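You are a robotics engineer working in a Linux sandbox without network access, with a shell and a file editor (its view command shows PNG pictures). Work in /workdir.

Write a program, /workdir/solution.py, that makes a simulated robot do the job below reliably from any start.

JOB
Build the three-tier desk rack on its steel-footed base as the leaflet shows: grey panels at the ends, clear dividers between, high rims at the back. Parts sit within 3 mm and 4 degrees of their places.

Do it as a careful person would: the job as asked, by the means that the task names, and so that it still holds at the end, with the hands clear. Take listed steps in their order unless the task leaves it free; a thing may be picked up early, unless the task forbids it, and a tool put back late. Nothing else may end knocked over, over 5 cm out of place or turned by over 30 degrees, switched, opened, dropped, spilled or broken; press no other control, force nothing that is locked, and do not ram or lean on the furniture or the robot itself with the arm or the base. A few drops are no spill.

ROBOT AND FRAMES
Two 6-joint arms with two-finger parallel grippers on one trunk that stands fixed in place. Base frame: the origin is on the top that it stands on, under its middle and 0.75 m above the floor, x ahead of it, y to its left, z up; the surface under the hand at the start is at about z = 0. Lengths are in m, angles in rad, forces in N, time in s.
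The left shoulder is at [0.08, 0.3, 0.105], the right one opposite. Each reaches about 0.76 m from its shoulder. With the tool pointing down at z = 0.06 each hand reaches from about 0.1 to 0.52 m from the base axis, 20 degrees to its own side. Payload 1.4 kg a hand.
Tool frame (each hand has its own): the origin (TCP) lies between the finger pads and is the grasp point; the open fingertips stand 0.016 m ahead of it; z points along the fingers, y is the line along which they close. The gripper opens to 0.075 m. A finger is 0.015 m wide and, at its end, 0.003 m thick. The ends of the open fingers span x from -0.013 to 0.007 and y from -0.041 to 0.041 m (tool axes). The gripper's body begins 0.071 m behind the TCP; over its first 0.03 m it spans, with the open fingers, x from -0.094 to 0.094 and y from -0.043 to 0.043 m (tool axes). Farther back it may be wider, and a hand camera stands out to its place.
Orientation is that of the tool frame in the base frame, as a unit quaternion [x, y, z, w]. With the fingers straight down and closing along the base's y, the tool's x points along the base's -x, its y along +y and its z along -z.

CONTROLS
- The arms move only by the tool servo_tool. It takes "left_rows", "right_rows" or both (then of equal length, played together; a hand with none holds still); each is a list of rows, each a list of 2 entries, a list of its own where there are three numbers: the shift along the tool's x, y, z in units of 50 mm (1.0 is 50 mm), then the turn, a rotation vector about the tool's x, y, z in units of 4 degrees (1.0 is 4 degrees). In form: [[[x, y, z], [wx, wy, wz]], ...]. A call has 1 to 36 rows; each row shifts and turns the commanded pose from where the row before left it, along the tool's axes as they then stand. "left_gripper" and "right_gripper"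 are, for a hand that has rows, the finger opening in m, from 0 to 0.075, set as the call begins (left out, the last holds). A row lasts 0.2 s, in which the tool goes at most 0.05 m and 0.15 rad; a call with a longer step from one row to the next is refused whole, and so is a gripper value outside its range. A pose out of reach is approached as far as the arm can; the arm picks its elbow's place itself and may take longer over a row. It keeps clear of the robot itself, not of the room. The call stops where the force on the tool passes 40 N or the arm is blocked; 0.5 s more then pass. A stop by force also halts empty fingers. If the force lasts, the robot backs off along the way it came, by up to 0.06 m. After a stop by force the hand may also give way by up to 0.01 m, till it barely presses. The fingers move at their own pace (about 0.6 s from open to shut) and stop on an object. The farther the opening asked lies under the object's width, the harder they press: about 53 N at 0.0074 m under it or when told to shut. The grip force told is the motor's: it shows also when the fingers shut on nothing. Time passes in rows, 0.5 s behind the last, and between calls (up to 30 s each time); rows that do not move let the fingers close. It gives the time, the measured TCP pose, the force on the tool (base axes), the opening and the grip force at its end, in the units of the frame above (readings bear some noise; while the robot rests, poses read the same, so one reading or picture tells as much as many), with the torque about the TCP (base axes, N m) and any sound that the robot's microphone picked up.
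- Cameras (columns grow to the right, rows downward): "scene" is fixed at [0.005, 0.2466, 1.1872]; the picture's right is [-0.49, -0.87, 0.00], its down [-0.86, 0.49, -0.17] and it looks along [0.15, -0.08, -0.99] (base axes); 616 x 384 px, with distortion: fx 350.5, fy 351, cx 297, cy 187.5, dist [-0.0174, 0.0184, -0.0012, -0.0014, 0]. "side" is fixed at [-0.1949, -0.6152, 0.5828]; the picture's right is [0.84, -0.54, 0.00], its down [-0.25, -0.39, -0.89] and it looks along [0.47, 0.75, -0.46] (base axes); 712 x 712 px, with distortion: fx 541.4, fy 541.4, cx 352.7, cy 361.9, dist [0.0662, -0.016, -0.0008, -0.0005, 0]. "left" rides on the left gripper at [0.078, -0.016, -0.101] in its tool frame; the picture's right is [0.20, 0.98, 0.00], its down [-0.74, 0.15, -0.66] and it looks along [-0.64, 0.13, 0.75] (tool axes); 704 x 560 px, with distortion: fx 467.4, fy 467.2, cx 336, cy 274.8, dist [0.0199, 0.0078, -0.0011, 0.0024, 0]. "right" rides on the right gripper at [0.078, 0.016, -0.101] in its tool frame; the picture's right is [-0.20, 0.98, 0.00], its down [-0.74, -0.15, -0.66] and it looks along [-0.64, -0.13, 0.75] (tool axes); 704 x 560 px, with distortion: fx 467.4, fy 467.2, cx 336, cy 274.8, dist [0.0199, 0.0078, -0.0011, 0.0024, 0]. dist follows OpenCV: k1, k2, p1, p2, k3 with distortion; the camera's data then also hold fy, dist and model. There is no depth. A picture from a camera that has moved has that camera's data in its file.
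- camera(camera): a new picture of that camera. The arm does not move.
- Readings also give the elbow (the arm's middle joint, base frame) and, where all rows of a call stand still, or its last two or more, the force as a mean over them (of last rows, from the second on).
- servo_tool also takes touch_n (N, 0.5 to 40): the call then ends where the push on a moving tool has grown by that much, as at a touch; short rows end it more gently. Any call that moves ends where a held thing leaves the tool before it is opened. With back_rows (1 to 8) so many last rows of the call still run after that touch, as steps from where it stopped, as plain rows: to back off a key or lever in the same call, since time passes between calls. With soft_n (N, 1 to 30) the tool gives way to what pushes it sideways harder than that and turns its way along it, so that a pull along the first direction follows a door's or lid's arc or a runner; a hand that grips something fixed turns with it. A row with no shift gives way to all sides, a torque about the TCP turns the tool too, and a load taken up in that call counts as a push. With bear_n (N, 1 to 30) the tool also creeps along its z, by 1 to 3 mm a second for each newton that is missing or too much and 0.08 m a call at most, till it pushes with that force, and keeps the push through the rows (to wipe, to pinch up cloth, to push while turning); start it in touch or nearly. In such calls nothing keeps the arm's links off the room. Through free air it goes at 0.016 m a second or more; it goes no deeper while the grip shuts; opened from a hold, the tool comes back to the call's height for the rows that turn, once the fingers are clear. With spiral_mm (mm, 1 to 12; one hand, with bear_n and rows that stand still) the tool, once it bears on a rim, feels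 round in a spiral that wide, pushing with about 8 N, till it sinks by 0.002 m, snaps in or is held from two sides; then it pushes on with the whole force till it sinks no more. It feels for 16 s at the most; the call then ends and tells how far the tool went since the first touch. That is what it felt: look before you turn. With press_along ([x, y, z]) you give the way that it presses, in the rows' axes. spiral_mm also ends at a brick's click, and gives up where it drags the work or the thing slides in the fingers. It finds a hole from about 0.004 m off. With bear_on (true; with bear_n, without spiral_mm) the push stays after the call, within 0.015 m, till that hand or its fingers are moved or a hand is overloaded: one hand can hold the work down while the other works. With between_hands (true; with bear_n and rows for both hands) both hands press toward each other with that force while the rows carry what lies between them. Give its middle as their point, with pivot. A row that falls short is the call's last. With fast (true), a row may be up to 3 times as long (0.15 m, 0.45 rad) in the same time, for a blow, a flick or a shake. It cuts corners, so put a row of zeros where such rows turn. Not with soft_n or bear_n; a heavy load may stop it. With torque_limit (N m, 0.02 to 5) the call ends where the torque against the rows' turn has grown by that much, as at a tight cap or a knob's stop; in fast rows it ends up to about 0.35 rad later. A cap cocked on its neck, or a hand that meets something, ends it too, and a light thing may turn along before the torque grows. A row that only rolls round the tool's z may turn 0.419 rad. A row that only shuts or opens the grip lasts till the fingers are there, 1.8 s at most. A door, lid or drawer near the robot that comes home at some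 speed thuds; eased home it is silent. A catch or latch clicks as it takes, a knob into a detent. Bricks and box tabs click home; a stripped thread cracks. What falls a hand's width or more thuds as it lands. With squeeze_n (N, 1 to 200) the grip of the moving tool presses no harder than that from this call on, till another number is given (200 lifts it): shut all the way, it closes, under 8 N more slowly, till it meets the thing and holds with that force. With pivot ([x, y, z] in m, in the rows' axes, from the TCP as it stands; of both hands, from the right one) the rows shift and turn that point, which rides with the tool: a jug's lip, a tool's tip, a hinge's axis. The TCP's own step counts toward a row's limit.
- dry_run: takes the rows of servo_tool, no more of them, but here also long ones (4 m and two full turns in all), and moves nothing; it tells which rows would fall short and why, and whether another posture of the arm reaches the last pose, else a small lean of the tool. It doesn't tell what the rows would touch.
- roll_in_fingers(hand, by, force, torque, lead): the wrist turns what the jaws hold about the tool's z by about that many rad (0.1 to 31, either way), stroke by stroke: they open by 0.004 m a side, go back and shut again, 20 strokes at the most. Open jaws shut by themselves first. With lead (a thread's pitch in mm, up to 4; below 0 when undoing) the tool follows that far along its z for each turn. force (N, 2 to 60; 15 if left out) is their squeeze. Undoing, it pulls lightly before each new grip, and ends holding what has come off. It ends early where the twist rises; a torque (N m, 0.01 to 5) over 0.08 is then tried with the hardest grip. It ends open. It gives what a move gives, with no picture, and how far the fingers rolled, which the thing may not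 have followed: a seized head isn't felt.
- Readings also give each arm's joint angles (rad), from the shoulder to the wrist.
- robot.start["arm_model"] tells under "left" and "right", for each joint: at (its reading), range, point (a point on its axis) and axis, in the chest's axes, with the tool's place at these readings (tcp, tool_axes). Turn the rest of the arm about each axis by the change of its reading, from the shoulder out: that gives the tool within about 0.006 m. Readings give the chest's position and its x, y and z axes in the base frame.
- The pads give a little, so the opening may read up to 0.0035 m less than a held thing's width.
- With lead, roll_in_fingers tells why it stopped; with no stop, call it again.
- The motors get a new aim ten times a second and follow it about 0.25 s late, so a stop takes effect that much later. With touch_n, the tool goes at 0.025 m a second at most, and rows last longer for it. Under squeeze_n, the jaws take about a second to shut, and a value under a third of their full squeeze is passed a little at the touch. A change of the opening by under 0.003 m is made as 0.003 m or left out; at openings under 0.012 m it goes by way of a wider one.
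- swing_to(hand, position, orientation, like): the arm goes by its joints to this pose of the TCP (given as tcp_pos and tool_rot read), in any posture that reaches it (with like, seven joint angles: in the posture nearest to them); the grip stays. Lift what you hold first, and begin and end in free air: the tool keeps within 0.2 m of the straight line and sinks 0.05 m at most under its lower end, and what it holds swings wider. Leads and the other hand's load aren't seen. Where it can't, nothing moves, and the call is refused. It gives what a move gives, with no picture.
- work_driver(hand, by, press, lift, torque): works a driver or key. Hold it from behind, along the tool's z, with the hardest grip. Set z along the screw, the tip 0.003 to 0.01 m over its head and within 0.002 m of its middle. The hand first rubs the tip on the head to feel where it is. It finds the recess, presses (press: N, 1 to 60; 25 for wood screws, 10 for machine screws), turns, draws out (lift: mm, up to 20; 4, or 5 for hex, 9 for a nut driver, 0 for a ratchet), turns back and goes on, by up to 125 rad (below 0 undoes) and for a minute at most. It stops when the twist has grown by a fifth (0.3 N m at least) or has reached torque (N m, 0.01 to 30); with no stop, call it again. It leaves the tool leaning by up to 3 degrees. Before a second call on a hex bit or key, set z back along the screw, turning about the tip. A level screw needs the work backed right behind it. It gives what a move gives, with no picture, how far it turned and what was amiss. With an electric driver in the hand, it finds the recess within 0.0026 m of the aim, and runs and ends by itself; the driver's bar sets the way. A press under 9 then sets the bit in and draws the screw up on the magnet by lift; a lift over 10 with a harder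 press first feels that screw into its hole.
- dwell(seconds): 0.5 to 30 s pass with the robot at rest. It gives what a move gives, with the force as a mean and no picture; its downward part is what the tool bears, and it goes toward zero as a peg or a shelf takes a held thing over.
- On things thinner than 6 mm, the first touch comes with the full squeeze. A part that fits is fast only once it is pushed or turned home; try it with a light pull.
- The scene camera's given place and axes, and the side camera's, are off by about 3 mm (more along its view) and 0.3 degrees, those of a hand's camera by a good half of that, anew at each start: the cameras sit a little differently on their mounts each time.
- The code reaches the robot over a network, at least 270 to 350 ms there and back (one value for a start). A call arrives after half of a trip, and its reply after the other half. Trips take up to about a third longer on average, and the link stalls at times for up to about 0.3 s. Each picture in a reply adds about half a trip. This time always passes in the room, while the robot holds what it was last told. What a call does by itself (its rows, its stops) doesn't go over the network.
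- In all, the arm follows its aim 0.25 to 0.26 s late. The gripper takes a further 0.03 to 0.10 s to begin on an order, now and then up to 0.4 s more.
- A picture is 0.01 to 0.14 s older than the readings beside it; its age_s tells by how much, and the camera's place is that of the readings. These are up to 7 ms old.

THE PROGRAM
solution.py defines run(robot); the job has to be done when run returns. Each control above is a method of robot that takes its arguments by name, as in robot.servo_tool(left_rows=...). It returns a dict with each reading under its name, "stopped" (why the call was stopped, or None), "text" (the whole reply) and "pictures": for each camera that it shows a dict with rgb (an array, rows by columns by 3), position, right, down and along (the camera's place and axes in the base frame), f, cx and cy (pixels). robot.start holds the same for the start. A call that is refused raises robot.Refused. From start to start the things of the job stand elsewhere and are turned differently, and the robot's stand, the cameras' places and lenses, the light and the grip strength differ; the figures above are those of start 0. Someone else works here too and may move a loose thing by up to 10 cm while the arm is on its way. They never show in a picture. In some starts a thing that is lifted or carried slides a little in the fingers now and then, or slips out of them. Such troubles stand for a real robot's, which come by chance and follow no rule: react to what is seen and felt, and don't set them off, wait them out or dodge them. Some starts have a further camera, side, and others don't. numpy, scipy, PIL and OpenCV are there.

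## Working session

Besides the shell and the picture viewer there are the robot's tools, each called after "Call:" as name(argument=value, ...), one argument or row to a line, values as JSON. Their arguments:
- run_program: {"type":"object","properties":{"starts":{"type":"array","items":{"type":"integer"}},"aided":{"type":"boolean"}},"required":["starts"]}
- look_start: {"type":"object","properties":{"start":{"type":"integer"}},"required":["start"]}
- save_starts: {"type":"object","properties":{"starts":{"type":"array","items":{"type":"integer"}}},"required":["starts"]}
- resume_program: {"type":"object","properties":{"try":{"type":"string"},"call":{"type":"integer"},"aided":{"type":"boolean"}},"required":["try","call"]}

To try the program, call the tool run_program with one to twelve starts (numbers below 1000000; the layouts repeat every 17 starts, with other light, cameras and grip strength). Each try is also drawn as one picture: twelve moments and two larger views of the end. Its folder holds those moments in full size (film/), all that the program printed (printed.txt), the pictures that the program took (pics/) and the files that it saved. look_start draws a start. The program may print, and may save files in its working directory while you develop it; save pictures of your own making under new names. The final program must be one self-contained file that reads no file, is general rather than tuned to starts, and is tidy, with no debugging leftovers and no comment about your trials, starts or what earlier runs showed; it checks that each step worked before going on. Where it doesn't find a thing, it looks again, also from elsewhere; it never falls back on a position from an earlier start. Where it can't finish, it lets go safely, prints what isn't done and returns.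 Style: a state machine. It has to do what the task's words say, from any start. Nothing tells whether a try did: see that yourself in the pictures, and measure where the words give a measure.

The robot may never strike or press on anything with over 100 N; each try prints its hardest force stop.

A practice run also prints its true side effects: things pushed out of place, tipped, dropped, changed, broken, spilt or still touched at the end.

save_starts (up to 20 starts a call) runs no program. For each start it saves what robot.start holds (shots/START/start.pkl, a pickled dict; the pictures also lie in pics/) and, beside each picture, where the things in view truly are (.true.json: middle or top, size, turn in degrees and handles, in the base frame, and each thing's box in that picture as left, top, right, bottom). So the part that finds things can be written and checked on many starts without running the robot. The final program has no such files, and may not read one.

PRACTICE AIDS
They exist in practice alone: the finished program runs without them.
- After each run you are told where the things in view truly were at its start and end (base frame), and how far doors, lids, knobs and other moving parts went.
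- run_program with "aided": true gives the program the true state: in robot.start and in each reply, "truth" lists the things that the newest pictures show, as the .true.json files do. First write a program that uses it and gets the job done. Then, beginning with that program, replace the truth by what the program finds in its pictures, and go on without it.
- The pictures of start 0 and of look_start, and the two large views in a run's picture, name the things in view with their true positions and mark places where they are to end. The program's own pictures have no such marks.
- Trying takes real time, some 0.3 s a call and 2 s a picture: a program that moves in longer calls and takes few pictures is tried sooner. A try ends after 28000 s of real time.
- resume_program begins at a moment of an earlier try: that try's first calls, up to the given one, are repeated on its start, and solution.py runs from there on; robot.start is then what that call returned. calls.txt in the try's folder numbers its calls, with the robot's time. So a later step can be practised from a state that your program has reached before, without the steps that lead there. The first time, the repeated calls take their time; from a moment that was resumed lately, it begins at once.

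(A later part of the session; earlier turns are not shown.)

Call:
run_program(
  starts=[116,103,136,138,139,141,143,147,148,149],
  aided=true,
)

```text
start 116: the program ran to its end; ended at 1041 s after 311 calls; force stops 0; side effects: none; picture: runs/017_start116/film.png
truly, at the start (base frame, m): rack base middle [0.331, -0.135, 0.029], turned -92.0 degrees; grey end panel middle [0.293, -0.365, 0.055], turned -90.0 degrees; clear rack divider middle [0.293, -0.409, 0.055], turned -90.0 degrees; grey end panel middle [0.293, -0.453, 0.055], turned -90.0 degrees; black rack shelf middle [0.188, 0.098, 0.025], turned -88.0 degrees; grey end panel middle [0.293, -0.497, 0.055], turned -90.0 degrees; clear rack divider middle [0.293, -0.541, 0.055], turned -90.0 degrees; grey end panel middle [0.293, -0.585, 0.055], turned -90.0 degrees; black rack shelf middle [0.399, 0.223, 0.025], turned -83.0 degrees; leaflet middle [0.562, -0.493, 0.133], turned -97.0 degrees
truly, at the end (base frame, m): rack base middle [0.406, -0.133, 0.029], turned 163.0 degrees; grey end panel middle [0.287, -0.096, 0.069], turned -17.0 degrees; clear rack divider middle [0.44, -0.144, 0.069], turned -17.0 degrees; grey end panel middle [0.287, -0.096, 0.171], turned -17.0 degrees; black rack shelf middle [0.406, -0.134, 0.135], turned 163.0 degrees; grey end panel middle [0.524, -0.17, 0.171], turned -17.0 degrees; clear rack divider middle [0.44, -0.144, 0.171], turned -17.0 degrees; grey end panel middle [0.524, -0.17, 0.069], turned -17.0 degrees; black rack shelf middle [0.406, -0.134, 0.237], turned 163.0 degrees; leaflet middle [0.562, -0.493, 0.133], turned -97.0 degrees
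The rack is built.

start 103: the program ran to its end; ended at 1239 s after 388 calls; force stops 0; side effects: none; picture: runs/017_start103/film.png
truly, at the start (base frame, m): rack base middle [0.213, 0.114, 0.029], turned -79.0 degrees; grey end panel middle [0.243, -0.115, 0.055], turned -90.0 degrees; clear rack divider middle [0.243, -0.159, 0.055], turned -90.0 degrees; grey end panel middle [0.243, -0.203, 0.055], turned -90.0 degrees; black rack shelf middle [0.156, 0.528, 0.025], turned -83.0 degrees; grey end panel middle [0.243, -0.247, 0.055], turned -90.0 degrees; clear rack divider middle [0.243, -0.291, 0.055], turned -90.0 degrees; grey end panel middle [0.243, -0.335, 0.055], turned -90.0 degrees; black rack shelf middle [0.467, 0.403, 0.025], turned -91.0 degrees; leaflet middle [0.53, -0.067, 0.133], turned -101.0 degrees
truly, at the end (base frame, m): rack base middle [0.244, 0.022, 0.029], turned -18.0 degrees; grey end panel middle [0.361, -0.017, 0.171], turned -18.0 degrees; grey end panel middle [0.126, 0.061, 0.171], turned -18.0 degrees; black rack shelf middle [0.244, 0.022, 0.237], turned -18.0 degrees; grey end panel middle [0.361, -0.017, 0.069], turned -18.0 degrees; clear rack divider middle [0.21, 0.033, 0.069], turned -18.0 degrees; grey end panel middle [0.126, 0.061, 0.069], turned -18.0 degrees; black rack shelf middle [0.244, 0.022, 0.135], turned -18.0 degrees; leaflet middle [0.53, -0.067, 0.133], turned -101.0 degrees
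The rack is built.

start 136: the program ran to its end; ended at 1411 s after 429 calls; force stops 0; side effects: none; picture: runs/017_start136/film.png
truly, at the start (base frame, m): rack base middle [0.241, 0.207, 0.029], turned 101.0 degrees; grey end panel middle [0.243, -0.015, 0.055], turned -90.0 degrees; clear rack divider middle [0.243, -0.059, 0.055], turned -90.0 degrees; grey end panel middle [0.243, -0.103, 0.055], turned -90.0 degrees; black rack shelf middle [0.147, 0.57, 0.025], turned -71.0 degrees; grey end panel middle [0.243, -0.147, 0.055], turned -90.0 degrees; clear rack divider middle [0.243, -0.191, 0.055], turned -90.0 degrees; grey end panel middle [0.243, -0.235, 0.055], turned -90.0 degrees; black rack shelf middle [0.452, 0.531, 0.025], turned 40.0 degrees; leaflet middle [0.491, -0.133, 0.133], turned -80.0 degrees
truly, at the end (base frame, m): rack base middle [0.3, 0.184, 0.029], turned 168.0 degrees; grey end panel middle [0.421, 0.158, 0.069], turned 168.0 degrees; clear rack divider middle [0.335, 0.176, 0.171], turned -12.0 degrees; grey end panel middle [0.421, 0.158, 0.171], turned -12.0 degrees; black rack shelf middle [0.3, 0.183, 0.135], turned 168.0 degrees; grey end panel middle [0.178, 0.208, 0.171], turned -12.0 degrees; clear rack divider middle [0.335, 0.176, 0.069], turned -12.0 degrees; grey end panel middle [0.179, 0.209, 0.069], turned -12.0 degrees; black rack shelf middle [0.3, 0.183, 0.237], turned 168.0 degrees; leaflet middle [0.491, -0.133, 0.133], turned -80.0 degrees
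Setback in release: the right arm stopped: out of reach
Setback in grasp: the shelf has left the fingers
The rack is built.

start 138: the program ran to its end; ended at 1117 s after 331 calls; force stops 0; side effects: none; picture: runs/017_start138/film.png
truly, at the start (base frame, m): rack base middle [0.233, 0.358, 0.029], turned -84.0 degrees; grey end panel middle [0.293, 0.135, 0.055], turned -90.0 degrees; clear rack divider middle [0.293, 0.091, 0.055], turned -90.0 degrees; grey end panel middle [0.293, 0.047, 0.055], turned -90.0 degrees; black rack shelf middle [0.184, 0.707, 0.025], turned -76.0 degrees; grey end panel middle [0.293, 0.003, 0.055], turned -90.0 degrees; clear rack divider middle [0.293, -0.041, 0.055], turned -90.0 degrees; grey end panel middle [0.293, -0.085, 0.055], turned -90.0 degrees; black rack shelf middle [0.544, 0.551, 0.025], turned -142.0 degrees; leaflet middle [0.627, 0.13, 0.133], turned -90.0 degrees
truly, at the end (base frame, m): rack base middle [0.342, 0.244, 0.029], turned 153.0 degrees; grey end panel middle [0.231, 0.301, 0.069], turned -27.0 degrees; clear rack divider middle [0.374, 0.228, 0.069], turned -27.0 degrees; grey end panel middle [0.231, 0.301, 0.171], turned -27.0 degrees; black rack shelf middle [0.342, 0.244, 0.135], turned 153.0 degrees; grey end panel middle [0.452, 0.188, 0.171], turned -27.0 degrees; clear rack divider middle [0.374, 0.228, 0.171], turned -27.0 degrees; grey end panel middle [0.452, 0.188, 0.069], turned -27.0 degrees; black rack shelf middle [0.342, 0.245, 0.237], turned 153.0 degrees; leaflet middle [0.627, 0.13, 0.133], turned -90.0 degrees
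Setback in approach: the base is not where it was
Setback in grasp: the shelf has left the fingers
The rack is built.

start 139: the program ran to its end; ended at 1045 s after 321 calls; force stops 0; side effects: none; picture: runs/017_start139/film.png
truly, at the start (base frame, m): rack base middle [0.295, 0.242, 0.029], turned 136.0 degrees; grey end panel middle [0.293, 0.035, 0.055], turned -90.0 degrees; clear rack divider middle [0.293, -0.009, 0.055], turned -90.0 degrees; grey end panel middle [0.293, -0.053, 0.055], turned -90.0 degrees; black rack shelf middle [0.152, 0.574, 0.025], turned -45.0 degrees; grey end panel middle [0.293, -0.097, 0.055], turned -90.0 degrees; clear rack divider middle [0.293, -0.141, 0.055], turned -90.0 degrees; grey end panel middle [0.293, -0.185, 0.055], turned -90.0 degrees; black rack shelf middle [0.429, 0.627, 0.025], turned -104.0 degrees; leaflet middle [0.584, -0.049, 0.133], turned -94.0 degrees
truly, at the end (base frame, m): rack base middle [0.312, 0.185, 0.029], turned 141.0 degrees; grey end panel middle [0.409, 0.107, 0.069], turned -39.0 degrees; clear rack divider middle [0.34, 0.162, 0.069], turned -39.0 degrees; grey end panel middle [0.215, 0.262, 0.069], turned -39.0 degrees; black rack shelf middle [0.313, 0.185, 0.237], turned 141.0 degrees; grey end panel middle [0.216, 0.263, 0.171], turned -39.0 degrees; clear rack divider middle [0.341, 0.163, 0.171], turned -39.0 degrees; grey end panel middle [0.409, 0.108, 0.171], turned -39.0 degrees; black rack shelf middle [0.313, 0.185, 0.135], turned 141.0 degrees
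Setback in approach: the shelf is not where it was
The rack is built.

start 141: the program crashed; ended at 529 s after 127 calls; force stops 0; side effects: rack uprighta is still touched; picture: runs/017_start141/film.png
truly, at the start (base frame, m): rack base middle [0.25, 0.034, 0.029], turned 82.0 degrees; grey end panel middle [0.293, -0.165, 0.055], turned -90.0 degrees; clear rack divider middle [0.293, -0.209, 0.055], turned -90.0 degrees; grey end panel middle [0.293, -0.253, 0.055], turned -90.0 degrees; black rack shelf middle [0.185, 0.385, 0.025], turned -91.0 degrees; grey end panel middle [0.293, -0.297, 0.055], turned -90.0 degrees; clear rack divider middle [0.293, -0.341, 0.055], turned -90.0 degrees; grey end panel middle [0.293, -0.385, 0.055], turned -90.0 degrees; black rack shelf middle [0.482, 0.365, 0.025], turned 87.0 degrees; leaflet middle [0.539, -0.212, 0.133], turned -85.0 degrees
truly, at the end (base frame, m): rack base middle [0.259, 0.062, 0.029], turned 145.0 degrees; grey end panel middle [0.293, -0.165, 0.055], turned -90.0 degrees; clear rack divider middle [0.293, -0.209, 0.055], turned -90.0 degrees; grey end panel middle [0.293, -0.253, 0.055], turned -90.0 degrees; black rack shelf middle [0.185, 0.385, 0.025], turned -91.0 degrees; grey end panel middle [0.273, -0.324, 0.11], turned -91.0 degrees; clear rack divider middle [0.293, -0.341, 0.055], turned -90.0 degrees; grey end panel middle [0.293, -0.385, 0.055], turned -90.0 degrees; black rack shelf middle [0.482, 0.365, 0.025], turned 87.0 degrees; leaflet middle [0.539, -0.212, 0.133], turned -85.0 degrees
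Setback in align: the base is not where it was
Setback in align: the right arm stopped: out of reach
Setback in carry: the right arm cannot reach
Traceback (most recent call last):
  File "solution.py", line 2335, in run
    try: Builder(spy).work()
         ~~~~~~~~~~~~~~~~~^^
  File "solution.py", line 1857, in work
    state = state()
  File "solution.py", line 2304, in g
    try: r = f(self)
             ~^^^^^^
  File "solution.py", line 2082, in align
    self.expect(arm.side, move.support, thing)
    ~~~~~~~~~~~^^^^^^^^^^^^^^^^^^^^^^^^^^^^^^^
  File "solution.py", line 1878, in expect
    fits = self.eyes.look(name, *wanted)
  File "solution.py", line 1715, in look
    return self.study(self.world.picture(name), wanted, loose)
           ~~~~~~~~~~^^^^^^^^^^^^^^^^^^^^^^^^^^^^^^^^^^^^^^^^^
  File "solution.py", line 2283, in study_logged
    log("   -> off", mmdeg(twist(inv(m.target()) @ m.thing.where())), "doubt", (self.world.doubt(m.thing, m.support) * 1000).round(1) if m.support else "", "in hand", mmdeg(twist(m.thing.pose @ m.grip)) if self.now != "check" else "", "true", true_off(self))
                                                                                                                                                                                                                                                   ~~~~~~~~^^^^^^
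  File "solution.py", line 2296, in true_off
    b = true_of(self, m.support)
  File "solution.py", line 2288, in true_of
    key = {PANEL: ("panel", "divider"), SHELF: ("shelf",), BASE: ("base",)}[thing.shape]; c = carry(thing.where(), [thing.corners().mean(0)])[0]
          ~~~~~~~~~~~~~~~~~~~~~~~~~~~~~~~~~~~~~~~~~~~~~~~~~~~~~~~~~~~~~~~~~^^^^^^^^^^^^^
KeyError: <<run_path>.Shape object at 0x7f4b6a3f8e90>

start 143: the program ran to its end; ended at 1002 s after 300 calls; force stops 0; side effects: none; picture: runs/017_start143/film.png
truly, at the start (base frame, m): rack base middle [0.262, 0.348, 0.029], turned 73.0 degrees; grey end panel middle [0.293, 0.135, 0.055], turned -90.0 degrees; clear rack divider middle [0.293, 0.091, 0.055], turned -90.0 degrees; grey end panel middle [0.293, 0.047, 0.055], turned -90.0 degrees; black rack shelf middle [0.132, 0.702, 0.025], turned -103.0 degrees; grey end panel middle [0.293, 0.003, 0.055], turned -90.0 degrees; clear rack divider middle [0.293, -0.041, 0.055], turned -90.0 degrees; grey end panel middle [0.293, -0.085, 0.055], turned -90.0 degrees; black rack shelf middle [0.426, 0.724, 0.025], turned -167.0 degrees; leaflet middle [0.57, 0.053, 0.133], turned -102.0 degrees
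truly, at the end (base frame, m): rack base middle [0.316, 0.245, 0.029], turned 162.0 degrees; grey end panel middle [0.434, 0.208, 0.069], turned -18.0 degrees; clear rack divider middle [0.35, 0.235, 0.069], turned 162.0 degrees; grey end panel middle [0.198, 0.283, 0.069], turned -18.0 degrees; black rack shelf middle [0.316, 0.246, 0.135], turned 162.0 degrees; grey end panel middle [0.198, 0.283, 0.171], turned -18.0 degrees; clear rack divider middle [0.35, 0.235, 0.171], turned -17.0 degrees; grey end panel middle [0.434, 0.209, 0.171], turned -18.0 degrees; black rack shelf middle [0.316, 0.246, 0.237], turned 162.0 degrees; leaflet middle [0.57, 0.053, 0.133], turned -102.0 degrees
The rack is built.

start 147: the program ran to its end; ended at 984 s after 298 calls; force stops 0; side effects: none; picture: runs/017_start147/film.png
truly, at the start (base frame, m): rack base middle [0.283, 0.21, 0.029], turned -147.0 degrees; grey end panel middle [0.293, 0.035, 0.055], turned -90.0 degrees; clear rack divider middle [0.293, -0.009, 0.055], turned -90.0 degrees; grey end panel middle [0.293, -0.053, 0.055], turned -90.0 degrees; black rack shelf middle [0.147, 0.53, 0.025], turned -29.0 degrees; grey end panel middle [0.293, -0.097, 0.055], turned -90.0 degrees; clear rack divider middle [0.293, -0.141, 0.055], turned -90.0 degrees; grey end panel middle [0.293, -0.185, 0.055], turned -90.0 degrees; black rack shelf middle [0.426, 0.547, 0.025], turned -102.0 degrees; leaflet middle [0.58, -0.06, 0.133], turned -94.0 degrees
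truly, at the end (base frame, m): rack base middle [0.289, 0.199, 0.029], turned 144.0 degrees; grey end panel middle [0.19, 0.273, 0.069], turned -37.0 degrees; clear rack divider middle [0.318, 0.178, 0.069], turned -37.0 degrees; grey end panel middle [0.389, 0.126, 0.171], turned -37.0 degrees; black rack shelf middle [0.289, 0.199, 0.135], turned 144.0 degrees; grey end panel middle [0.19, 0.274, 0.171], turned -36.0 degrees; clear rack divider middle [0.319, 0.178, 0.171], turned -36.0 degrees; black rack shelf middle [0.29, 0.2, 0.237], turned 144.0 degrees; leaflet middle [0.58, -0.06, 0.133], turned -94.0 degrees
The rack is built.

start 148: the program ran to its end; ended at 950 s after 294 calls; force stops 0; side effects: none; picture: runs/017_start148/film.png
truly, at the start (base frame, m): rack base middle [0.24, 0.037, 0.029], turned 57.0 degrees; grey end panel middle [0.293, -0.165, 0.055], turned -90.0 degrees; clear rack divider middle [0.293, -0.209, 0.055], turned -90.0 degrees; grey end panel middle [0.293, -0.253, 0.055], turned -90.0 degrees; black rack shelf middle [0.211, 0.426, 0.025], turned -95.0 degrees; grey end panel middle [0.293, -0.297, 0.055], turned -90.0 degrees; clear rack divider middle [0.293, -0.341, 0.055], turned -90.0 degrees; grey end panel middle [0.293, -0.385, 0.055], turned -90.0 degrees; black rack shelf middle [0.525, 0.437, 0.025], turned 126.0 degrees; leaflet middle [0.618, -0.143, 0.133], turned -87.0 degrees
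truly, at the end (base frame, m): rack base middle [0.245, 0.034, 0.029], turned 132.0 degrees; grey end panel middle [0.162, 0.126, 0.171], turned -48.0 degrees; clear rack divider middle [0.269, 0.008, 0.171], turned -48.0 degrees; grey end panel middle [0.328, -0.058, 0.069], turned -48.0 degrees; black rack shelf middle [0.245, 0.034, 0.237], turned 132.0 degrees; grey end panel middle [0.162, 0.127, 0.069], turned -48.0 degrees; clear rack divider middle [0.269, 0.008, 0.069], turned -48.0 degrees; grey end panel middle [0.328, -0.058, 0.171], turned -48.0 degrees; black rack shelf middle [0.245, 0.034, 0.135], turned 132.0 degrees; leaflet middle [0.618, -0.143, 0.133], turned -87.0 degrees
The rack is built.

start 149: the program ran to its end; ended at 1003 s after 308 calls; force stops 0; side effects: none; picture: runs/017_start149/film.png
truly, at the start (base frame, m): rack base middle [0.202, 0.16, 0.029], turned 83.0 degrees; grey end panel middle [0.243, -0.115, 0.055], turned -90.0 degrees; clear rack divider middle [0.243, -0.159, 0.055], turned -90.0 degrees; grey end panel middle [0.243, -0.203, 0.055], turned -90.0 degrees; black rack shelf middle [0.102, 0.491, 0.025], turned 157.0 degrees; grey end panel middle [0.243, -0.247, 0.055], turned -90.0 degrees; clear rack divider middle [0.243, -0.291, 0.055], turned -90.0 degrees; grey end panel middle [0.243, -0.335, 0.055], turned -90.0 degrees; black rack shelf middle [0.383, 0.248, 0.025], turned -83.0 degrees; leaflet middle [0.521, -0.196, 0.133], turned -92.0 degrees
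truly, at the end (base frame, m): rack base middle [0.232, 0.044, 0.029], turned -22.0 degrees; grey end panel middle [0.347, -0.003, 0.171], turned -22.0 degrees; clear rack divider middle [0.199, 0.058, 0.171], turned -22.0 degrees; black rack shelf middle [0.233, 0.044, 0.237], turned -22.0 degrees; grey end panel middle [0.347, -0.003, 0.069], turned -22.0 degrees; clear rack divider middle [0.199, 0.057, 0.069], turned -22.0 degrees; grey end panel middle [0.118, 0.091, 0.069], turned -22.0 degrees; black rack shelf middle [0.233, 0.044, 0.135], turned -22.0 degrees; leaflet middle [0.521, -0.196, 0.133], turned -92.0 degrees
The rack is built.
```

```bash
cd /workdir; grep -n "TROUBLE\|####\|^== " runs/017_start141/log.txt | cut -c1-150 | tail -32; grep -v " fit " runs/017_start141/log.txt | awk '/#### move grey/{f=1} f' | cut -c1-250 | sed -n '14,75p'
```

```text
156:#### move base by left lean 10 grip [0.    0.049 0.046] q 0.29 to [0.246 0.051 0.008] 140 on None
157:== approach  #32 t167 real 829
174:== grasp  #39 t213 real 878
181:== carry  #42 t220 real 895
183:== set_down  #43 t227 real 904
191:== release  #46 t236 real 928
193:== check  #49 t243 real 935
198:== choose  #50 t243 real 941
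199:#### move grey panel by right lean 20 grip [0.    0.012 0.026] q 0.28 to [0.151 0.133 0.069] 140 on base
200:== approach  #50 t243 real 941
219:== grasp  #57 t263 real 984
226:== carry  #60 t272 real 1000
230:== align  #62 t290 real 1026
238:!! TROUBLE the base is not where it was
239:== recover  #63 t290 real 1033
290:== identify  #66 t298 real 1100
297:== choose  #66 t298 real 1100
298:== carry  #66 t298 real 1100
300:== align  #67 t330 real 1133
435:== seat  #96 t390 real 1300
439:== align  #99 t407 real 1316
498:!! TROUBLE the right arm stopped: out of reach
499:== recover  #114 t433 real 1386
547:== identify  #117 t437 real 1465
554:== choose  #117 t437 real 1465
555:== carry  #117 t437 real 1465
556:!! TROUBLE the right arm cannot reach
557:== recover  #117 t437 real 1465
606:== identify  #122 t478 real 1677
613:== choose  #122 t478 real 1677
614:== carry  #122 t478 real 1677
621:== align  #126 t529 real 1775
   #61 t281 l n20 at [0.2753 0.3727 0.3303] miss [ -1.1  -2.4   1.6 |  0.29 -0.11 -0.11] dq [-13  -6  -5   5   9   6] F [1.6, -0.6, 1.8] w 0.0277
   route right <lambda> (0.12, 0.4, 0.025) corners 4 gaps [35. 32.] goal [ 1.41  0.48  1.03  1.32 -0.18 -0.52] 1.3s
   #62 t290 r n32 at [0.1432 0.1248 0.1638] miss [  0.0   0.8  -0.9 |  0.11  0.18 -0.17] dq [-1  1  2 -4  3 -3] F [0.1, -6.3, -3.6] w 0.0051
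== align  #62 t290 real 1026
   -> off [  0.9   0.5  69.1 |  0.78  0.25 -0.13] doubt [5.9 5.2 8.2] in hand [  0.5   0.1  -0.7 |  0.38  0.73 -0.10] true ([-11.6, 16.7, 40.6], 'yaw', 173.0, 'tilt', 4)
!! TROUBLE the base is not where it was
== recover  #63 t290 real 1033
   viewpoint left ['base'] cost 0.50 [ 0.54 -0.38  2.4   1.23 -1.23  0.97] 3.5s
   #64 t298 l n8 at [0.2673 0.2241 0.201 ] miss [  1.6   3.0  -0.4 |  0.39 -0.39  0.33] dq [ 12  10  -7   3   3 -17] F [0.6, 2.0, 1.4] w 0.0277
== identify  #66 t298 real 1100
   shades [('shelf', -1.0, 78), ('shelf', -0.02, 32), ('base', 0.69, 66), ('holde', 0.0, 0), ('grey ', -0.11, 2), ('clear', 0.34, 2), ('grey ', -0.29, 2), ('grey ', -0.18, 2), ('clear', 0.41, 2), ('grey ', 0.09, 2)]
   found shelf [ 0.487   0.3353 -0.0001] 82.9
   found shelf [ 0.197   0.3741 -0.    ] -95.4
   found base [0.2435 0.0476 0.0081] 140.8
   found holder [ 0.3015 -0.2518  0.0005] 91.9
   found leaflet [ 0.5501 -0.1537  0.0001] -83.8
== choose  #66 t298 real 1100
== carry  #66 t298 real 1100
   #67 t330 r n3 at [0.1398 0.1188 0.1631] miss [ -0.4   1.1  -1.5 | -0.51  0.17  0.07] dq [  1  14 -16  11   2   0] F [2.1, 6.5, 3.0] w 0.0051
== align  #67 t330 real 1133
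   -> off [  0.9  -0.2  69.1 |  0.79  0.18  0.16] doubt [5.9 5.2 8. ] in hand [  0.6   0.1  -0.8 |  0.36  1.08 -0.07] true ([-12.6, 23.4, 39.6], 'yaw', 174.0, 'tilt', 3)
   viewpoint left ['base', 'grey panel'] cost 0.81 [-0.02 -0.19  2.08  1.4  -0.81 -1.29] 5.4s
   route left <lambda> (0.12, 0.4, 0.025) corners 3 gaps [60. 37.] goal [-0.02 -0.19  2.08  1.4  -0.81 -1.29] 0.7s
   #69 t342 l n13 at [0.2415 0.2027 0.1272] miss [  2.6   0.8   1.1 | -0.51 -0.85  0.56] dq [11 -6  1 -7 -8 -4] F [0.9, 0.7, 1.9] w 0.0277
   -> off [  0.9   1.2  69.2 |  0.76  0.13  0.16] doubt [5.9 5.2 8. ] in hand [  0.7   0.1  -0.8 |  0.36  1.08 -0.07] true ([-11.8, 23.9, 39.6], 'yaw', 174.0, 'tilt', 3)
   #71 t348 r n4 at [0.139  0.1164 0.1599] miss [ -3.9  -6.0  19.6 |  1.25  0.37  0.36] dq [  3 -36 -24  40  10   0] F [-0.1, 3.9, 9.0] w 0.0051
   #72 t350 r n6 at [0.1493 0.1349 0.1518] miss [  6.7  12.5  35.8 |  6.67 -2.67  0.16] dq [  0 -56 -36 -33 -26  14] F [0.4, -0.1, 14.2] w 0.0053
   #73 t352 r n5 at [0.1505 0.139  0.1495] miss [  9.8  19.8  33.5 |  7.82 -3.77 -0.02] dq [  2 -48 -31 -69 -43  16] F [2.2, 2.5, 16.7] w 0.0053
   -> off [  8.1 -15.3  54.2 | 11.30 -0.50 -4.45] doubt [1.2 3.3 7. ] in hand [  1.2   0.1   0.5 |  0.85 21.94 -0.60] true ([-11.1, 7.3, 29.6], 'yaw', 174.0, 'tilt', 14)
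   -> off [  8.3 -14.7  54.6 | 11.69 -0.58 -3.98] doubt [1.  3.2 7. ] in hand [  1.5   0.1   0.2 |  0.92 22.05 -0.61] true ([-11.3, 5.9, 29.6], 'yaw', 174.0, 'tilt', 14)
   -> off [  8.3 -14.7  54.6 | 11.70 -0.58 -3.98] doubt [1.  3.2 7. ] in hand [  1.5   0.1   0.2 |  0.92 22.05 -0.61] true ([-10.8, 5.1, 29.6], 'yaw', 174.0, 'tilt', 14)
   #77 t364 r n7 at [0.1433 0.1242 0.1584] miss [ -5.2   5.5  16.2 |  3.53  0.05  0.85] dq [ 10 -33   0 -27   9  -2] F [-0.1, 1.3, 8.7] w 0.0053
   -> off [  8.6  -7.4  62.3 | -2.82 -2.19  0.98] doubt [2.9 3.8 7.5] in hand [  1.1   0.1   0.6 |  0.77 22.09 -0.63] true ([-9.8, 10.7, 37.6], 'yaw', 179.0, 'tilt', 2)
   -> off [  8.7  -7.2  62.3 | -2.81 -2.17  1.06] doubt [2.9 3.8 7.5] in hand [  1.1   0.1   0.6 |  0.77 22.09 -0.63] true ([-10.6, 10.1, 37.6], 'yaw', 179.0, 'tilt', 2)
   -> off [  8.7  -7.2  62.3 | -2.81 -2.17  1.06] doubt [2.9 3.8 7.5] in hand [  1.1   0.1   0.6 |  0.77 22.09 -0.63] true ([-10.6, 10.1, 37.6], 'yaw', 179.0, 'tilt', 2)
   #81 t370 r n3 at [0.1457 0.1246 0.1565] miss [ -1.8   5.6  14.4 |  3.54  0.17  0.55] dq [  0 -30   3 -34  13   0] F [-1.0, -3.1, 9.2] w 0.0053
   -> off [ -3.1 -11.9  59.2 | -3.32 -0.79 -1.15] doubt [1.3 2.8 6.8] in hand [  1.3   0.1   0.5 |  0.67 21.80 -0.60] true ([-11.4, 9.5, 37.6], 'yaw', 178.0, 'tilt', 2)
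   -> off [ -3.6 -13.2  45.9 |  0.27 -1.66 -1.22] doubt [0.7 1.  0.6] in hand [  8.3  -0.1   9.9 |  0.19 25.29 -0.20] true ([-11.4, 9.5, 37.6], 'yaw', 178.0, 'tilt', 2)
   -> off [ -3.5 -13.2  45.9 |  0.27 -1.66 -1.22] doubt [0.7 1.  0.6] in hand [  8.3  -0.1   9.9 |  0.19 25.29 -0.20] true ([-11.7, 8.1, 37.6], 'yaw', 178.0, 'tilt', 2)
   #85 t377 r n3 at [0.15   0.1161 0.156 ] miss [  2.3  -1.5   2.4 |  0.54 -0.57 -0.58] dq [ -1 -11   8  -7 -13  -1] F [1.2, 4.4, 5.1] w 0.0053
   #86 t379 r n2 at [0.1489 0.1164 0.1551] miss [  2.2  -0.8   1.7 |  0.13 -0.37 -0.31] dq [-3 -4  0  0 -6  2] F [0.9, -2.8, 5.4] w 0.0053
   -> off [ -6.2  -5.1  46.6 | -0.99  0.87 -0.96] doubt [0.8 1.1 0.8] in hand [  8.4  -0.1   9.8 |  0.12 25.23 -0.22] true ([-14.4, 17.2, 37.6], 'yaw', 178.0, 'tilt', 1)
   -> off [ -6.1  -5.6  46.6 | -0.89  0.78 -0.95] doubt [0.6 0.8 0.5] in hand [  8.2  -0.1   9.8 |  0.09 25.33 -0.21] true ([-14.4, 17.2, 37.6], 'yaw', 179.0, 'tilt', 1)
   -> off [ -6.1  -5.6  46.6 | -0.89  0.78 -0.95] doubt [0.6 0.8 0.5] in hand [  8.2  -0.1   9.8 |  0.09 25.32 -0.21] true ([-14.4, 17.2, 37.6], 'yaw', 179.0, 'tilt', 1)
   #90 t385 r n2 at [0.1506 0.1162 0.1545] miss [  2.7  -0.9   1.5 | -0.05 -1.26 -0.83] dq [  5  -1  -1   0 -29   0] F [0.9, -0.4, 6.3] w 0.0053
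   #91 t387 r n2 at [0.1506 0.1166 0.1547] miss [  3.3  -0.5   1.0 |  0.04 -0.90 -0.78] dq [  0   0   0  -2 -21   0] F [0.5, -0.3, 7.0] w 0.0053
   #92 t388 r n4 at [0.1519 0.1312 0.1516] miss [  4.3  13.2  22.3 |  4.55 -2.48  0.38] dq [  4 -18 -17 -58 -25  27] F [-0.6, -1.6, 11.3] w 0.0053
   #93 t390 r n4 at [0.1522 0.131  0.1505] miss [  6.7  16.3  21.2 |  4.58 -2.71  0.24] dq [  0  -6 -25 -65 -26  31] F [1.7, 0.2, 13.4] w 0.0053
   -> off [ -0.6 -14.9  41.4 |  4.91  0.27 -0.51] doubt [0.9 3.1 6.4] in hand [ 11.0  -0.1   8.4 |  0.47 35.77 -0.57] true ([-9.1, 6.2, 34.6], 'yaw', 179.0, 'tilt', 4)
   -> off [ -1.0 -16.0  33.8 |  3.03  0.49 -0.46] doubt [0.7 1.1 0.7] in hand [ 17.0  -0.3  13.2 |  0.61 33.89 -0.71] true ([-9.1, 6.2, 34.6], 'yaw', 179.0, 'tilt', 4)
   -> off [ -1.0 -16.0  33.8 |  3.03  0.49 -0.46] doubt [0.7 1.1 0.7] in hand [ 17.1  -0.3  13.2 |  0.61 33.89 -0.71] true ([-9.1, 6.2, 34.6], 'yaw', 179.0, 'tilt', 4)
== seat  #96 t390 real 1300
   #97 t399 r n12 at [0.1501 0.1251 0.153 ] miss [  4.3   9.7  26.9 |  5.70 -2.04 -1.29] dq [  7 -32  -7 -64 -42   4] F [1.0, 1.7, 9.7] w 0.0051
   #98 t405 r n21 at [0.1434 0.1229 0.1524] miss [ -0.8  13.8  13.6 |  3.40 -0.34 -0.17] dq [  7   8 -28 -37  -9  -6] F [0.6, -4.7, 3.0] w 0.0051
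   #99 t407 r n5 at [0.1431 0.1183 0.1654] miss [  0.1  -4.6  -7.0 | -2.15  0.06 -0.11] dq [ 0  9 -2 30 -2  0] F [1.5, -1.9, -4.1] w 0.0051
== align  #99 t407 real 1316
   -> off [  0.9  -0.9  48.9 |  1.49  0.96 -0.38] doubt [0.8 1.5 1. ] in hand [ 17.2  -0.3  12.9 |  0.71 34.08 -0.83] true ([-10.9, 24.5, 47.6], 'yaw', 178.0, 'tilt', 7)
   viewpoint left ['base', 'grey panel'] cost 0.59 [ 0.01 -0.19  2.07  1.41 -0.83 -1.28] 2.8s
   -> off [  0.8  -0.8  48.9 |  1.49  0.97 -0.37] doubt [0.8 1.5 1. ] in hand [ 17.2  -0.3  12.8 |  0.71 34.08 -0.83] true ([-10.1, 25.1, 48.6], 'yaw', 178.0, 'tilt', 7)
   #102 t414 r n2 at [0.1473 0.1165 0.1535] miss [  0.3  -2.6  -8.9 | -1.16 -0.15 -0.02] dq [ 1  7 19 -7 -3  3] F [0.1, 3.9, 3.4] w 0.0051
   #103 t415 r n3 at [0.1516 0.1293 0.1519] miss [  4.2  10.3  13.9 |  3.21 -1.46 -1.08] dq [  3   3 -18 -44 -31   3] F [-0.3, -2.2, 10.2] w 0.0051
   #104 t417 r n4 at [0.1477 0.1234 0.152 ] miss [  2.6   7.6  14.0 |  4.15 -0.67 -0.81] dq [  0 -18   7 -60 -16  -5] F [0.6, 4.6, 4.4] w 0.0051
```

```bash
cd /workdir; sed -n '199,238p;299,325p' runs/017_start141/log.txt | cut -c1-215; ls runs/017_start141/ov | sed -n '20,45p' | tr '\n' ' '
```

```text
#### move grey panel by right lean 20 grip [0.    0.012 0.026] q 0.28 to [0.151 0.133 0.069] 140 on base
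== approach  #50 t243 real 941
   #51 t250 r n9 at [ 0.2876 -0.2719  0.1494] miss [ -1.6   1.6  -0.7 |  0.24 -0.08 -0.14] dq [ 5 -8  8 -2  1 -9] F [0.7, -1.2, 1.6] w 0.0282
   #52 fit right leaflet    x1 score 0.81 sup   36/  40 d [ -3.0  -8.0  -5.1 | -0.50 -0.48  1.94] need 40 0.8s
   #52 fit right holder     x7 score 0.74 sup  553/ 767 d [ -3.4   2.8  -1.7 | -0.05  0.15 -0.21] need 44 3.1s
   #52 fit right holder     x7 score 0.74 sup  553/ 767 d [ -3.4   2.8  -1.7 | -0.06  0.15 -0.21] need 87 wide 4.6s
   #52 fit right grey panel x1 score 0.71 sup   97/ 135 d [ -0.2   0.3  -0.2 |  0.03 -0.03 -0.04] need 29 0.7s
   -> rel [-24.3   4.9 -66.6 | -0.33 -0.11 -0.04] doubt [1.5 1.9 1.8] true ([0.293, -0.253, 0.055], -90.0, 0, 'est', [0.3, -0.274, 0.054])
   #53 t256 r n5 at [ 0.2879 -0.2756  0.1213] miss [ -0.3  -0.6   0.6 | -0.12  0.38  0.08] dq [-2  5 -7  8  0  4] F [1.9, 1.9, 2.6] w 0.0282
   #54 fit right leaflet    x1 score 0.82 sup   30/  34 d [ -4.7  -5.7  -3.0 | -0.24 -0.36  2.05] need 37 0.8s
   #54 fit right holder     x7 score 0.71 sup  561/ 791 d [ -0.4   0.8  -0.0 | -0.18  0.10  0.07] need 35 1.1s
   #54 fit right holder     x7 score 0.71 sup  561/ 791 d [ -0.4   0.8  -0.0 | -0.19  0.10  0.08] need 97 wide 1.3s
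   #54 fit right grey panel x1 score 0.62 sup  105/ 164 d [ -0.1   0.1  -0.4 |  0.07  0.07  0.11] need 26 0.2s
   -> rel [-14.9  -0.4 -39.1 |  0.04  0.30  0.03] doubt [1.4 1.8 1.7] true ([0.293, -0.253, 0.055], -90.0, 0, 'est', [0.3, -0.275, 0.054])
   #55 t262 r n6 at [ 0.2877 -0.2756  0.0813] miss [ -0.5  -0.6   1.6 | -0.04 -0.08 -0.09] dq [-2 -4 -3  6 -1  1] F [2.1, -2.5, 1.9] w 0.0282
   #56 t263 r n2 at [ 0.2878 -0.2746  0.0791] miss [ -0.2   0.4  -0.7 | -0.08  0.03  0.37] dq [ 3  0  3 -2  0  4] F [2.4, -0.6, 2.2] w 0.0282
   #57 fit right holder     x7 score 0.67 sup  493/ 730 d [ -0.8   0.8   0.2 | -0.16  0.10 -0.11] need 39 3.2s
   #57 fit right holder     x7 score 0.68 sup  493/ 730 d [ -0.8   0.8   0.2 | -0.16  0.10 -0.11] need 113 wide 3.6s
   #57 fit right grey panel x1 score 0.66 sup  138/ 205 d [ -0.1   0.0  -0.2 | -0.12 -0.03 -0.03] need 27 0.5s
   -> rel [ -0.0   1.1   0.8 | -0.12  0.06 -0.47] doubt [1.4 1.7 1.6] true ([0.293, -0.253, 0.055], -90.0, 0, 'est', [0.3, -0.275, 0.054])
== grasp  #57 t263 real 984
   #59 t272 r n13 at [ 0.2892 -0.2746  0.149 ] miss [  0.9  -0.0  -0.5 | -0.05 -0.15 -0.04] dq [ 0  1  2 -5 -1 -1] F [-2.7, 1.5, -3.6] w 0.0053
   #60 fit right leaflet    x1 score 0.85 sup   43/  46 d [ -3.9  -5.5  -2.9 | -0.27 -0.30  2.03] need 37 0.4s
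   #60 fit right holder     x6 score 0.77 sup  493/ 622 d [  1.1  -1.5   1.0 | -0.26 -0.23 -0.10] need 33 0.7s
   #60 fit right grey panel x1 score 0.43 sup   43/  94 d [  0.4   1.0  -1.7 |  0.16  0.63  0.01] need 33 0.1s
   #60 fit right grey panel x1 score 0.42 sup   41/  94 d [  0.4   1.3  -0.6 |  2.98  0.06 -0.06] need 39 wide 0.2s
   -> off [-377.6 216.3  55.1 |  0.06  0.25 -48.13] doubt [4.  5.4 3.1] in hand [ -0.2   0.0  -0.5 |  0.00  0.05 -0.00] true ([-356.5, 275.7, 35.6], 'yaw', 125.0, 'tilt', 2)
== carry  #60 t272 real 1000
   #61 t281 l n20 at [0.2753 0.3727 0.3303] miss [ -1.1  -2.4   1.6 |  0.29 -0.11 -0.11] dq [-13  -6  -5   5   9   6] F [1.6, -0.6, 1.8] w 0.0277
   route right <lambda> (0.12, 0.4, 0.025) corners 4 gaps [35. 32.] goal [ 1.41  0.48  1.03  1.32 -0.18 -0.52] 1.3s
   #62 t290 r n32 at [0.1432 0.1248 0.1638] miss [  0.0   0.8  -0.9 |  0.11  0.18 -0.17] dq [-1  1  2 -4  3 -3] F [0.1, -6.3, -3.6] w 0.0051
== align  #62 t290 real 1026
   #63 fit right shelf      x1 score 0.09 sup   15/ 178 d [  5.2   2.0   4.3 |  0.28 -0.69  0.17] need 40 0.5s
   #63 fit right shelf      x1 score 0.26 sup  454/ 957 d [-38.0 -24.7   4.8 | -0.07  1.04  4.79] need 47 0.9s
   #63 fit right base       x1 score 0.21 sup  264/ 648 d [ 18.0 -16.1  -3.9 |  0.21 -1.74  2.80] need 48 0.5s
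   #63 fit right base       x1 score 0.44 sup  491/ 648 d [ 18.6 -28.9  -2.9 | -0.42 -3.00  7.19] need 72 wide 1.5s
   #63 fit right grey panel x1 score 0.62 sup   58/  92 d [  0.6   1.6   0.0 |  0.71  0.41 -0.02] need 33 0.6s
   #63 fit right grey panel x1 score 0.65 sup   65/  92 d [  0.6   2.5  -7.2 |  1.95  0.25 -0.05] need 39 wide 0.6s
   -> off [  0.9   0.5  69.1 |  0.78  0.25 -0.13] doubt [5.9 5.2 8.2] in hand [  0.5   0.1  -0.7 |  0.38  0.73 -0.10] true ([-11.6, 16.7, 40.6], 'yaw', 173.0, 'tilt', 4)
!! TROUBLE the base is not where it was
   #67 t330 r n3 at [0.1398 0.1188 0.1631] miss [ -0.4   1.1  -1.5 | -0.51  0.17  0.07] dq [  1  14 -16  11   2   0] F [2.1, 6.5, 3.0] w 0.0051
== align  #67 t330 real 1133
   #68 fit right shelf      x1 score 0.08 sup   15/ 183 d [  4.9   2.7   3.5 |  0.27 -0.61  0.16] need 39 0.7s
   #68 fit right shelf      x1 score 0.39 sup  431/ 911 d [-34.5 -26.8   6.0 |  0.57  1.26  3.46] need 47 2.3s
   #68 fit right base       x1 score 0.20 sup  129/ 631 d [ -2.3  -3.1  -2.4 |  0.33  0.25  0.31] need 48 2.1s
   #68 fit right base       x1 score 0.36 sup  345/ 631 d [  7.8 -30.9   2.1 | -1.39 -0.28  5.93] need 72 wide 2.5s
   #68 fit right grey panel x1 score 0.66 sup   61/  88 d [  0.1   0.5  -0.0 |  0.36 -0.03 -0.02] need 24 0.6s
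   #68 fit right grey panel x1 score 0.66 sup   62/  88 d [  0.1   0.7  -0.2 |  1.57 -0.24 -0.04] need 35 wide 0.9s
   -> off [  0.9  -0.2  69.1 |  0.79  0.18  0.16] doubt [5.9 5.2 8. ] in hand [  0.6   0.1  -0.8 |  0.36  1.08 -0.07] true ([-12.6, 23.4, 39.6], 'yaw', 174.0, 'tilt', 3)
   viewpoint left ['base', 'grey panel'] cost 0.81 [-0.02 -0.19  2.08  1.4  -0.81 -1.29] 5.4s
   route left <lambda> (0.12, 0.4, 0.025) corners 3 gaps [60. 37.] goal [-0.02 -0.19  2.08  1.4  -0.81 -1.29] 0.7s
   #69 t342 l n13 at [0.2415 0.2027 0.1272] miss [  2.6   0.8   1.1 | -0.51 -0.85  0.56] dq [11 -6  1 -7 -8 -4] F [0.9, 0.7, 1.9] w 0.0277
   #70 fit left  base       x1 score 0.75 sup  717/ 869 d [  1.1  -5.6  -2.8 | -0.28  0.50 -0.24] need 29 3.6s
   #70 fit left  base       x1 score 0.79 sup  727/ 869 d [  1.5  -5.9  -2.5 | -0.24  0.45 -0.34] need 44 wide 3.6s
   #70 fit left  leaflet    x1 score 0.06 sup    7/  75 d [ 12.9 -15.1   0.4 |  0.00  0.03  0.10] need 37 0.8s
   #70 fit left  holder     x6 score 0.23 sup   21/  81 d [  1.7  -1.3   4.1 | -0.17 -0.10 -0.03] need 29 1.6s
   #70 fit left  grey panel x1 score 0.43 sup  102/ 181 d [  0.3  -7.9 -14.8 | -0.90 -0.24 -1.37] need 63 1.0s
   #70 fit left  grey panel x1 score 0.50 sup  108/ 181 d [  1.4 -10.6 -13.3 | -1.67 -0.62 -0.92] need 70 wide 0.9s
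   -> off [  0.9   1.2  69.2 |  0.76  0.13  0.16] doubt [5.9 5.2 8. ] in hand [  0.7   0.1  -0.8 |  0.36  1.08 -0.07] true ([-11.8, 23.9, 39.6], 'yaw', 174.0, 'tilt', 3)
   #71 t348 r n4 at [0.139  0.1164 0.1599] miss [ -3.9  -6.0  19.6 |  1.25  0.37  0.36] dq [  3 -36 -24  40  10   0] F [-0.1, 3.9, 9.0] w 0.0051
   #72 t350 r n6 at [0.1493 0.1349 0.1518] miss [  6.7  12.5  35.8 |  6.67 -2.67  0.16] dq [  0 -56 -36 -33 -26  14] F [0.4, -0.1, 14.2] w 0.0053
   #73 t352 r n5 at [0.1505 0.139  0.1495] miss [  9.8  19.8  33.5 |  7.82 -3.77 -0.02] dq [  2 -48 -31 -69 -43  16] F [2.2, 2.5, 16.7] w 0.0053
   #74 fit right shelf      x1 score 0.22 sup   59/ 227 d [ 17.5  25.7  -5.3 |  0.48 -0.16  1.90] need 40 2.2s
   #74 fit right shelf      x1 score 0.14 sup  299/ 880 d [-25.5 -32.3  -3.5 | -0.98 -0.26  5.02] need 49 1.1s
   #74 fit right base       x1 score 0.39 sup  109/ 250 d [  0.3  -4.1  -2.1 |  0.21  0.15  0.98] need 53 0.3s
   #74 fit right base       x1 score 0.59 sup  190/ 250 d [ -1.3 -10.6  -4.3 |  0.98 -0.95  5.09] need 80 wide 0.2s
   ~~ wide fit taken for base
057_right.jpg 060_right.jpg 063_right.jpg 066_left.jpg 066_scene.jpg 068_right.jpg 070_left.jpg 074_right.jpg 075_left.jpg 076_scene.jpg 078_right.jpg 079_left.jpg 080_scene.jpg 082_right.jpg 083_left.jpg 084_scene.jpg 087_right.jpg 088_left.jpg 089_scene.jpg 094_right.jpg 095_left.jpg 096_scene.jpg 100_right.jpg 101_left.jpg 105_right.jpg 106_left.jpg 
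```

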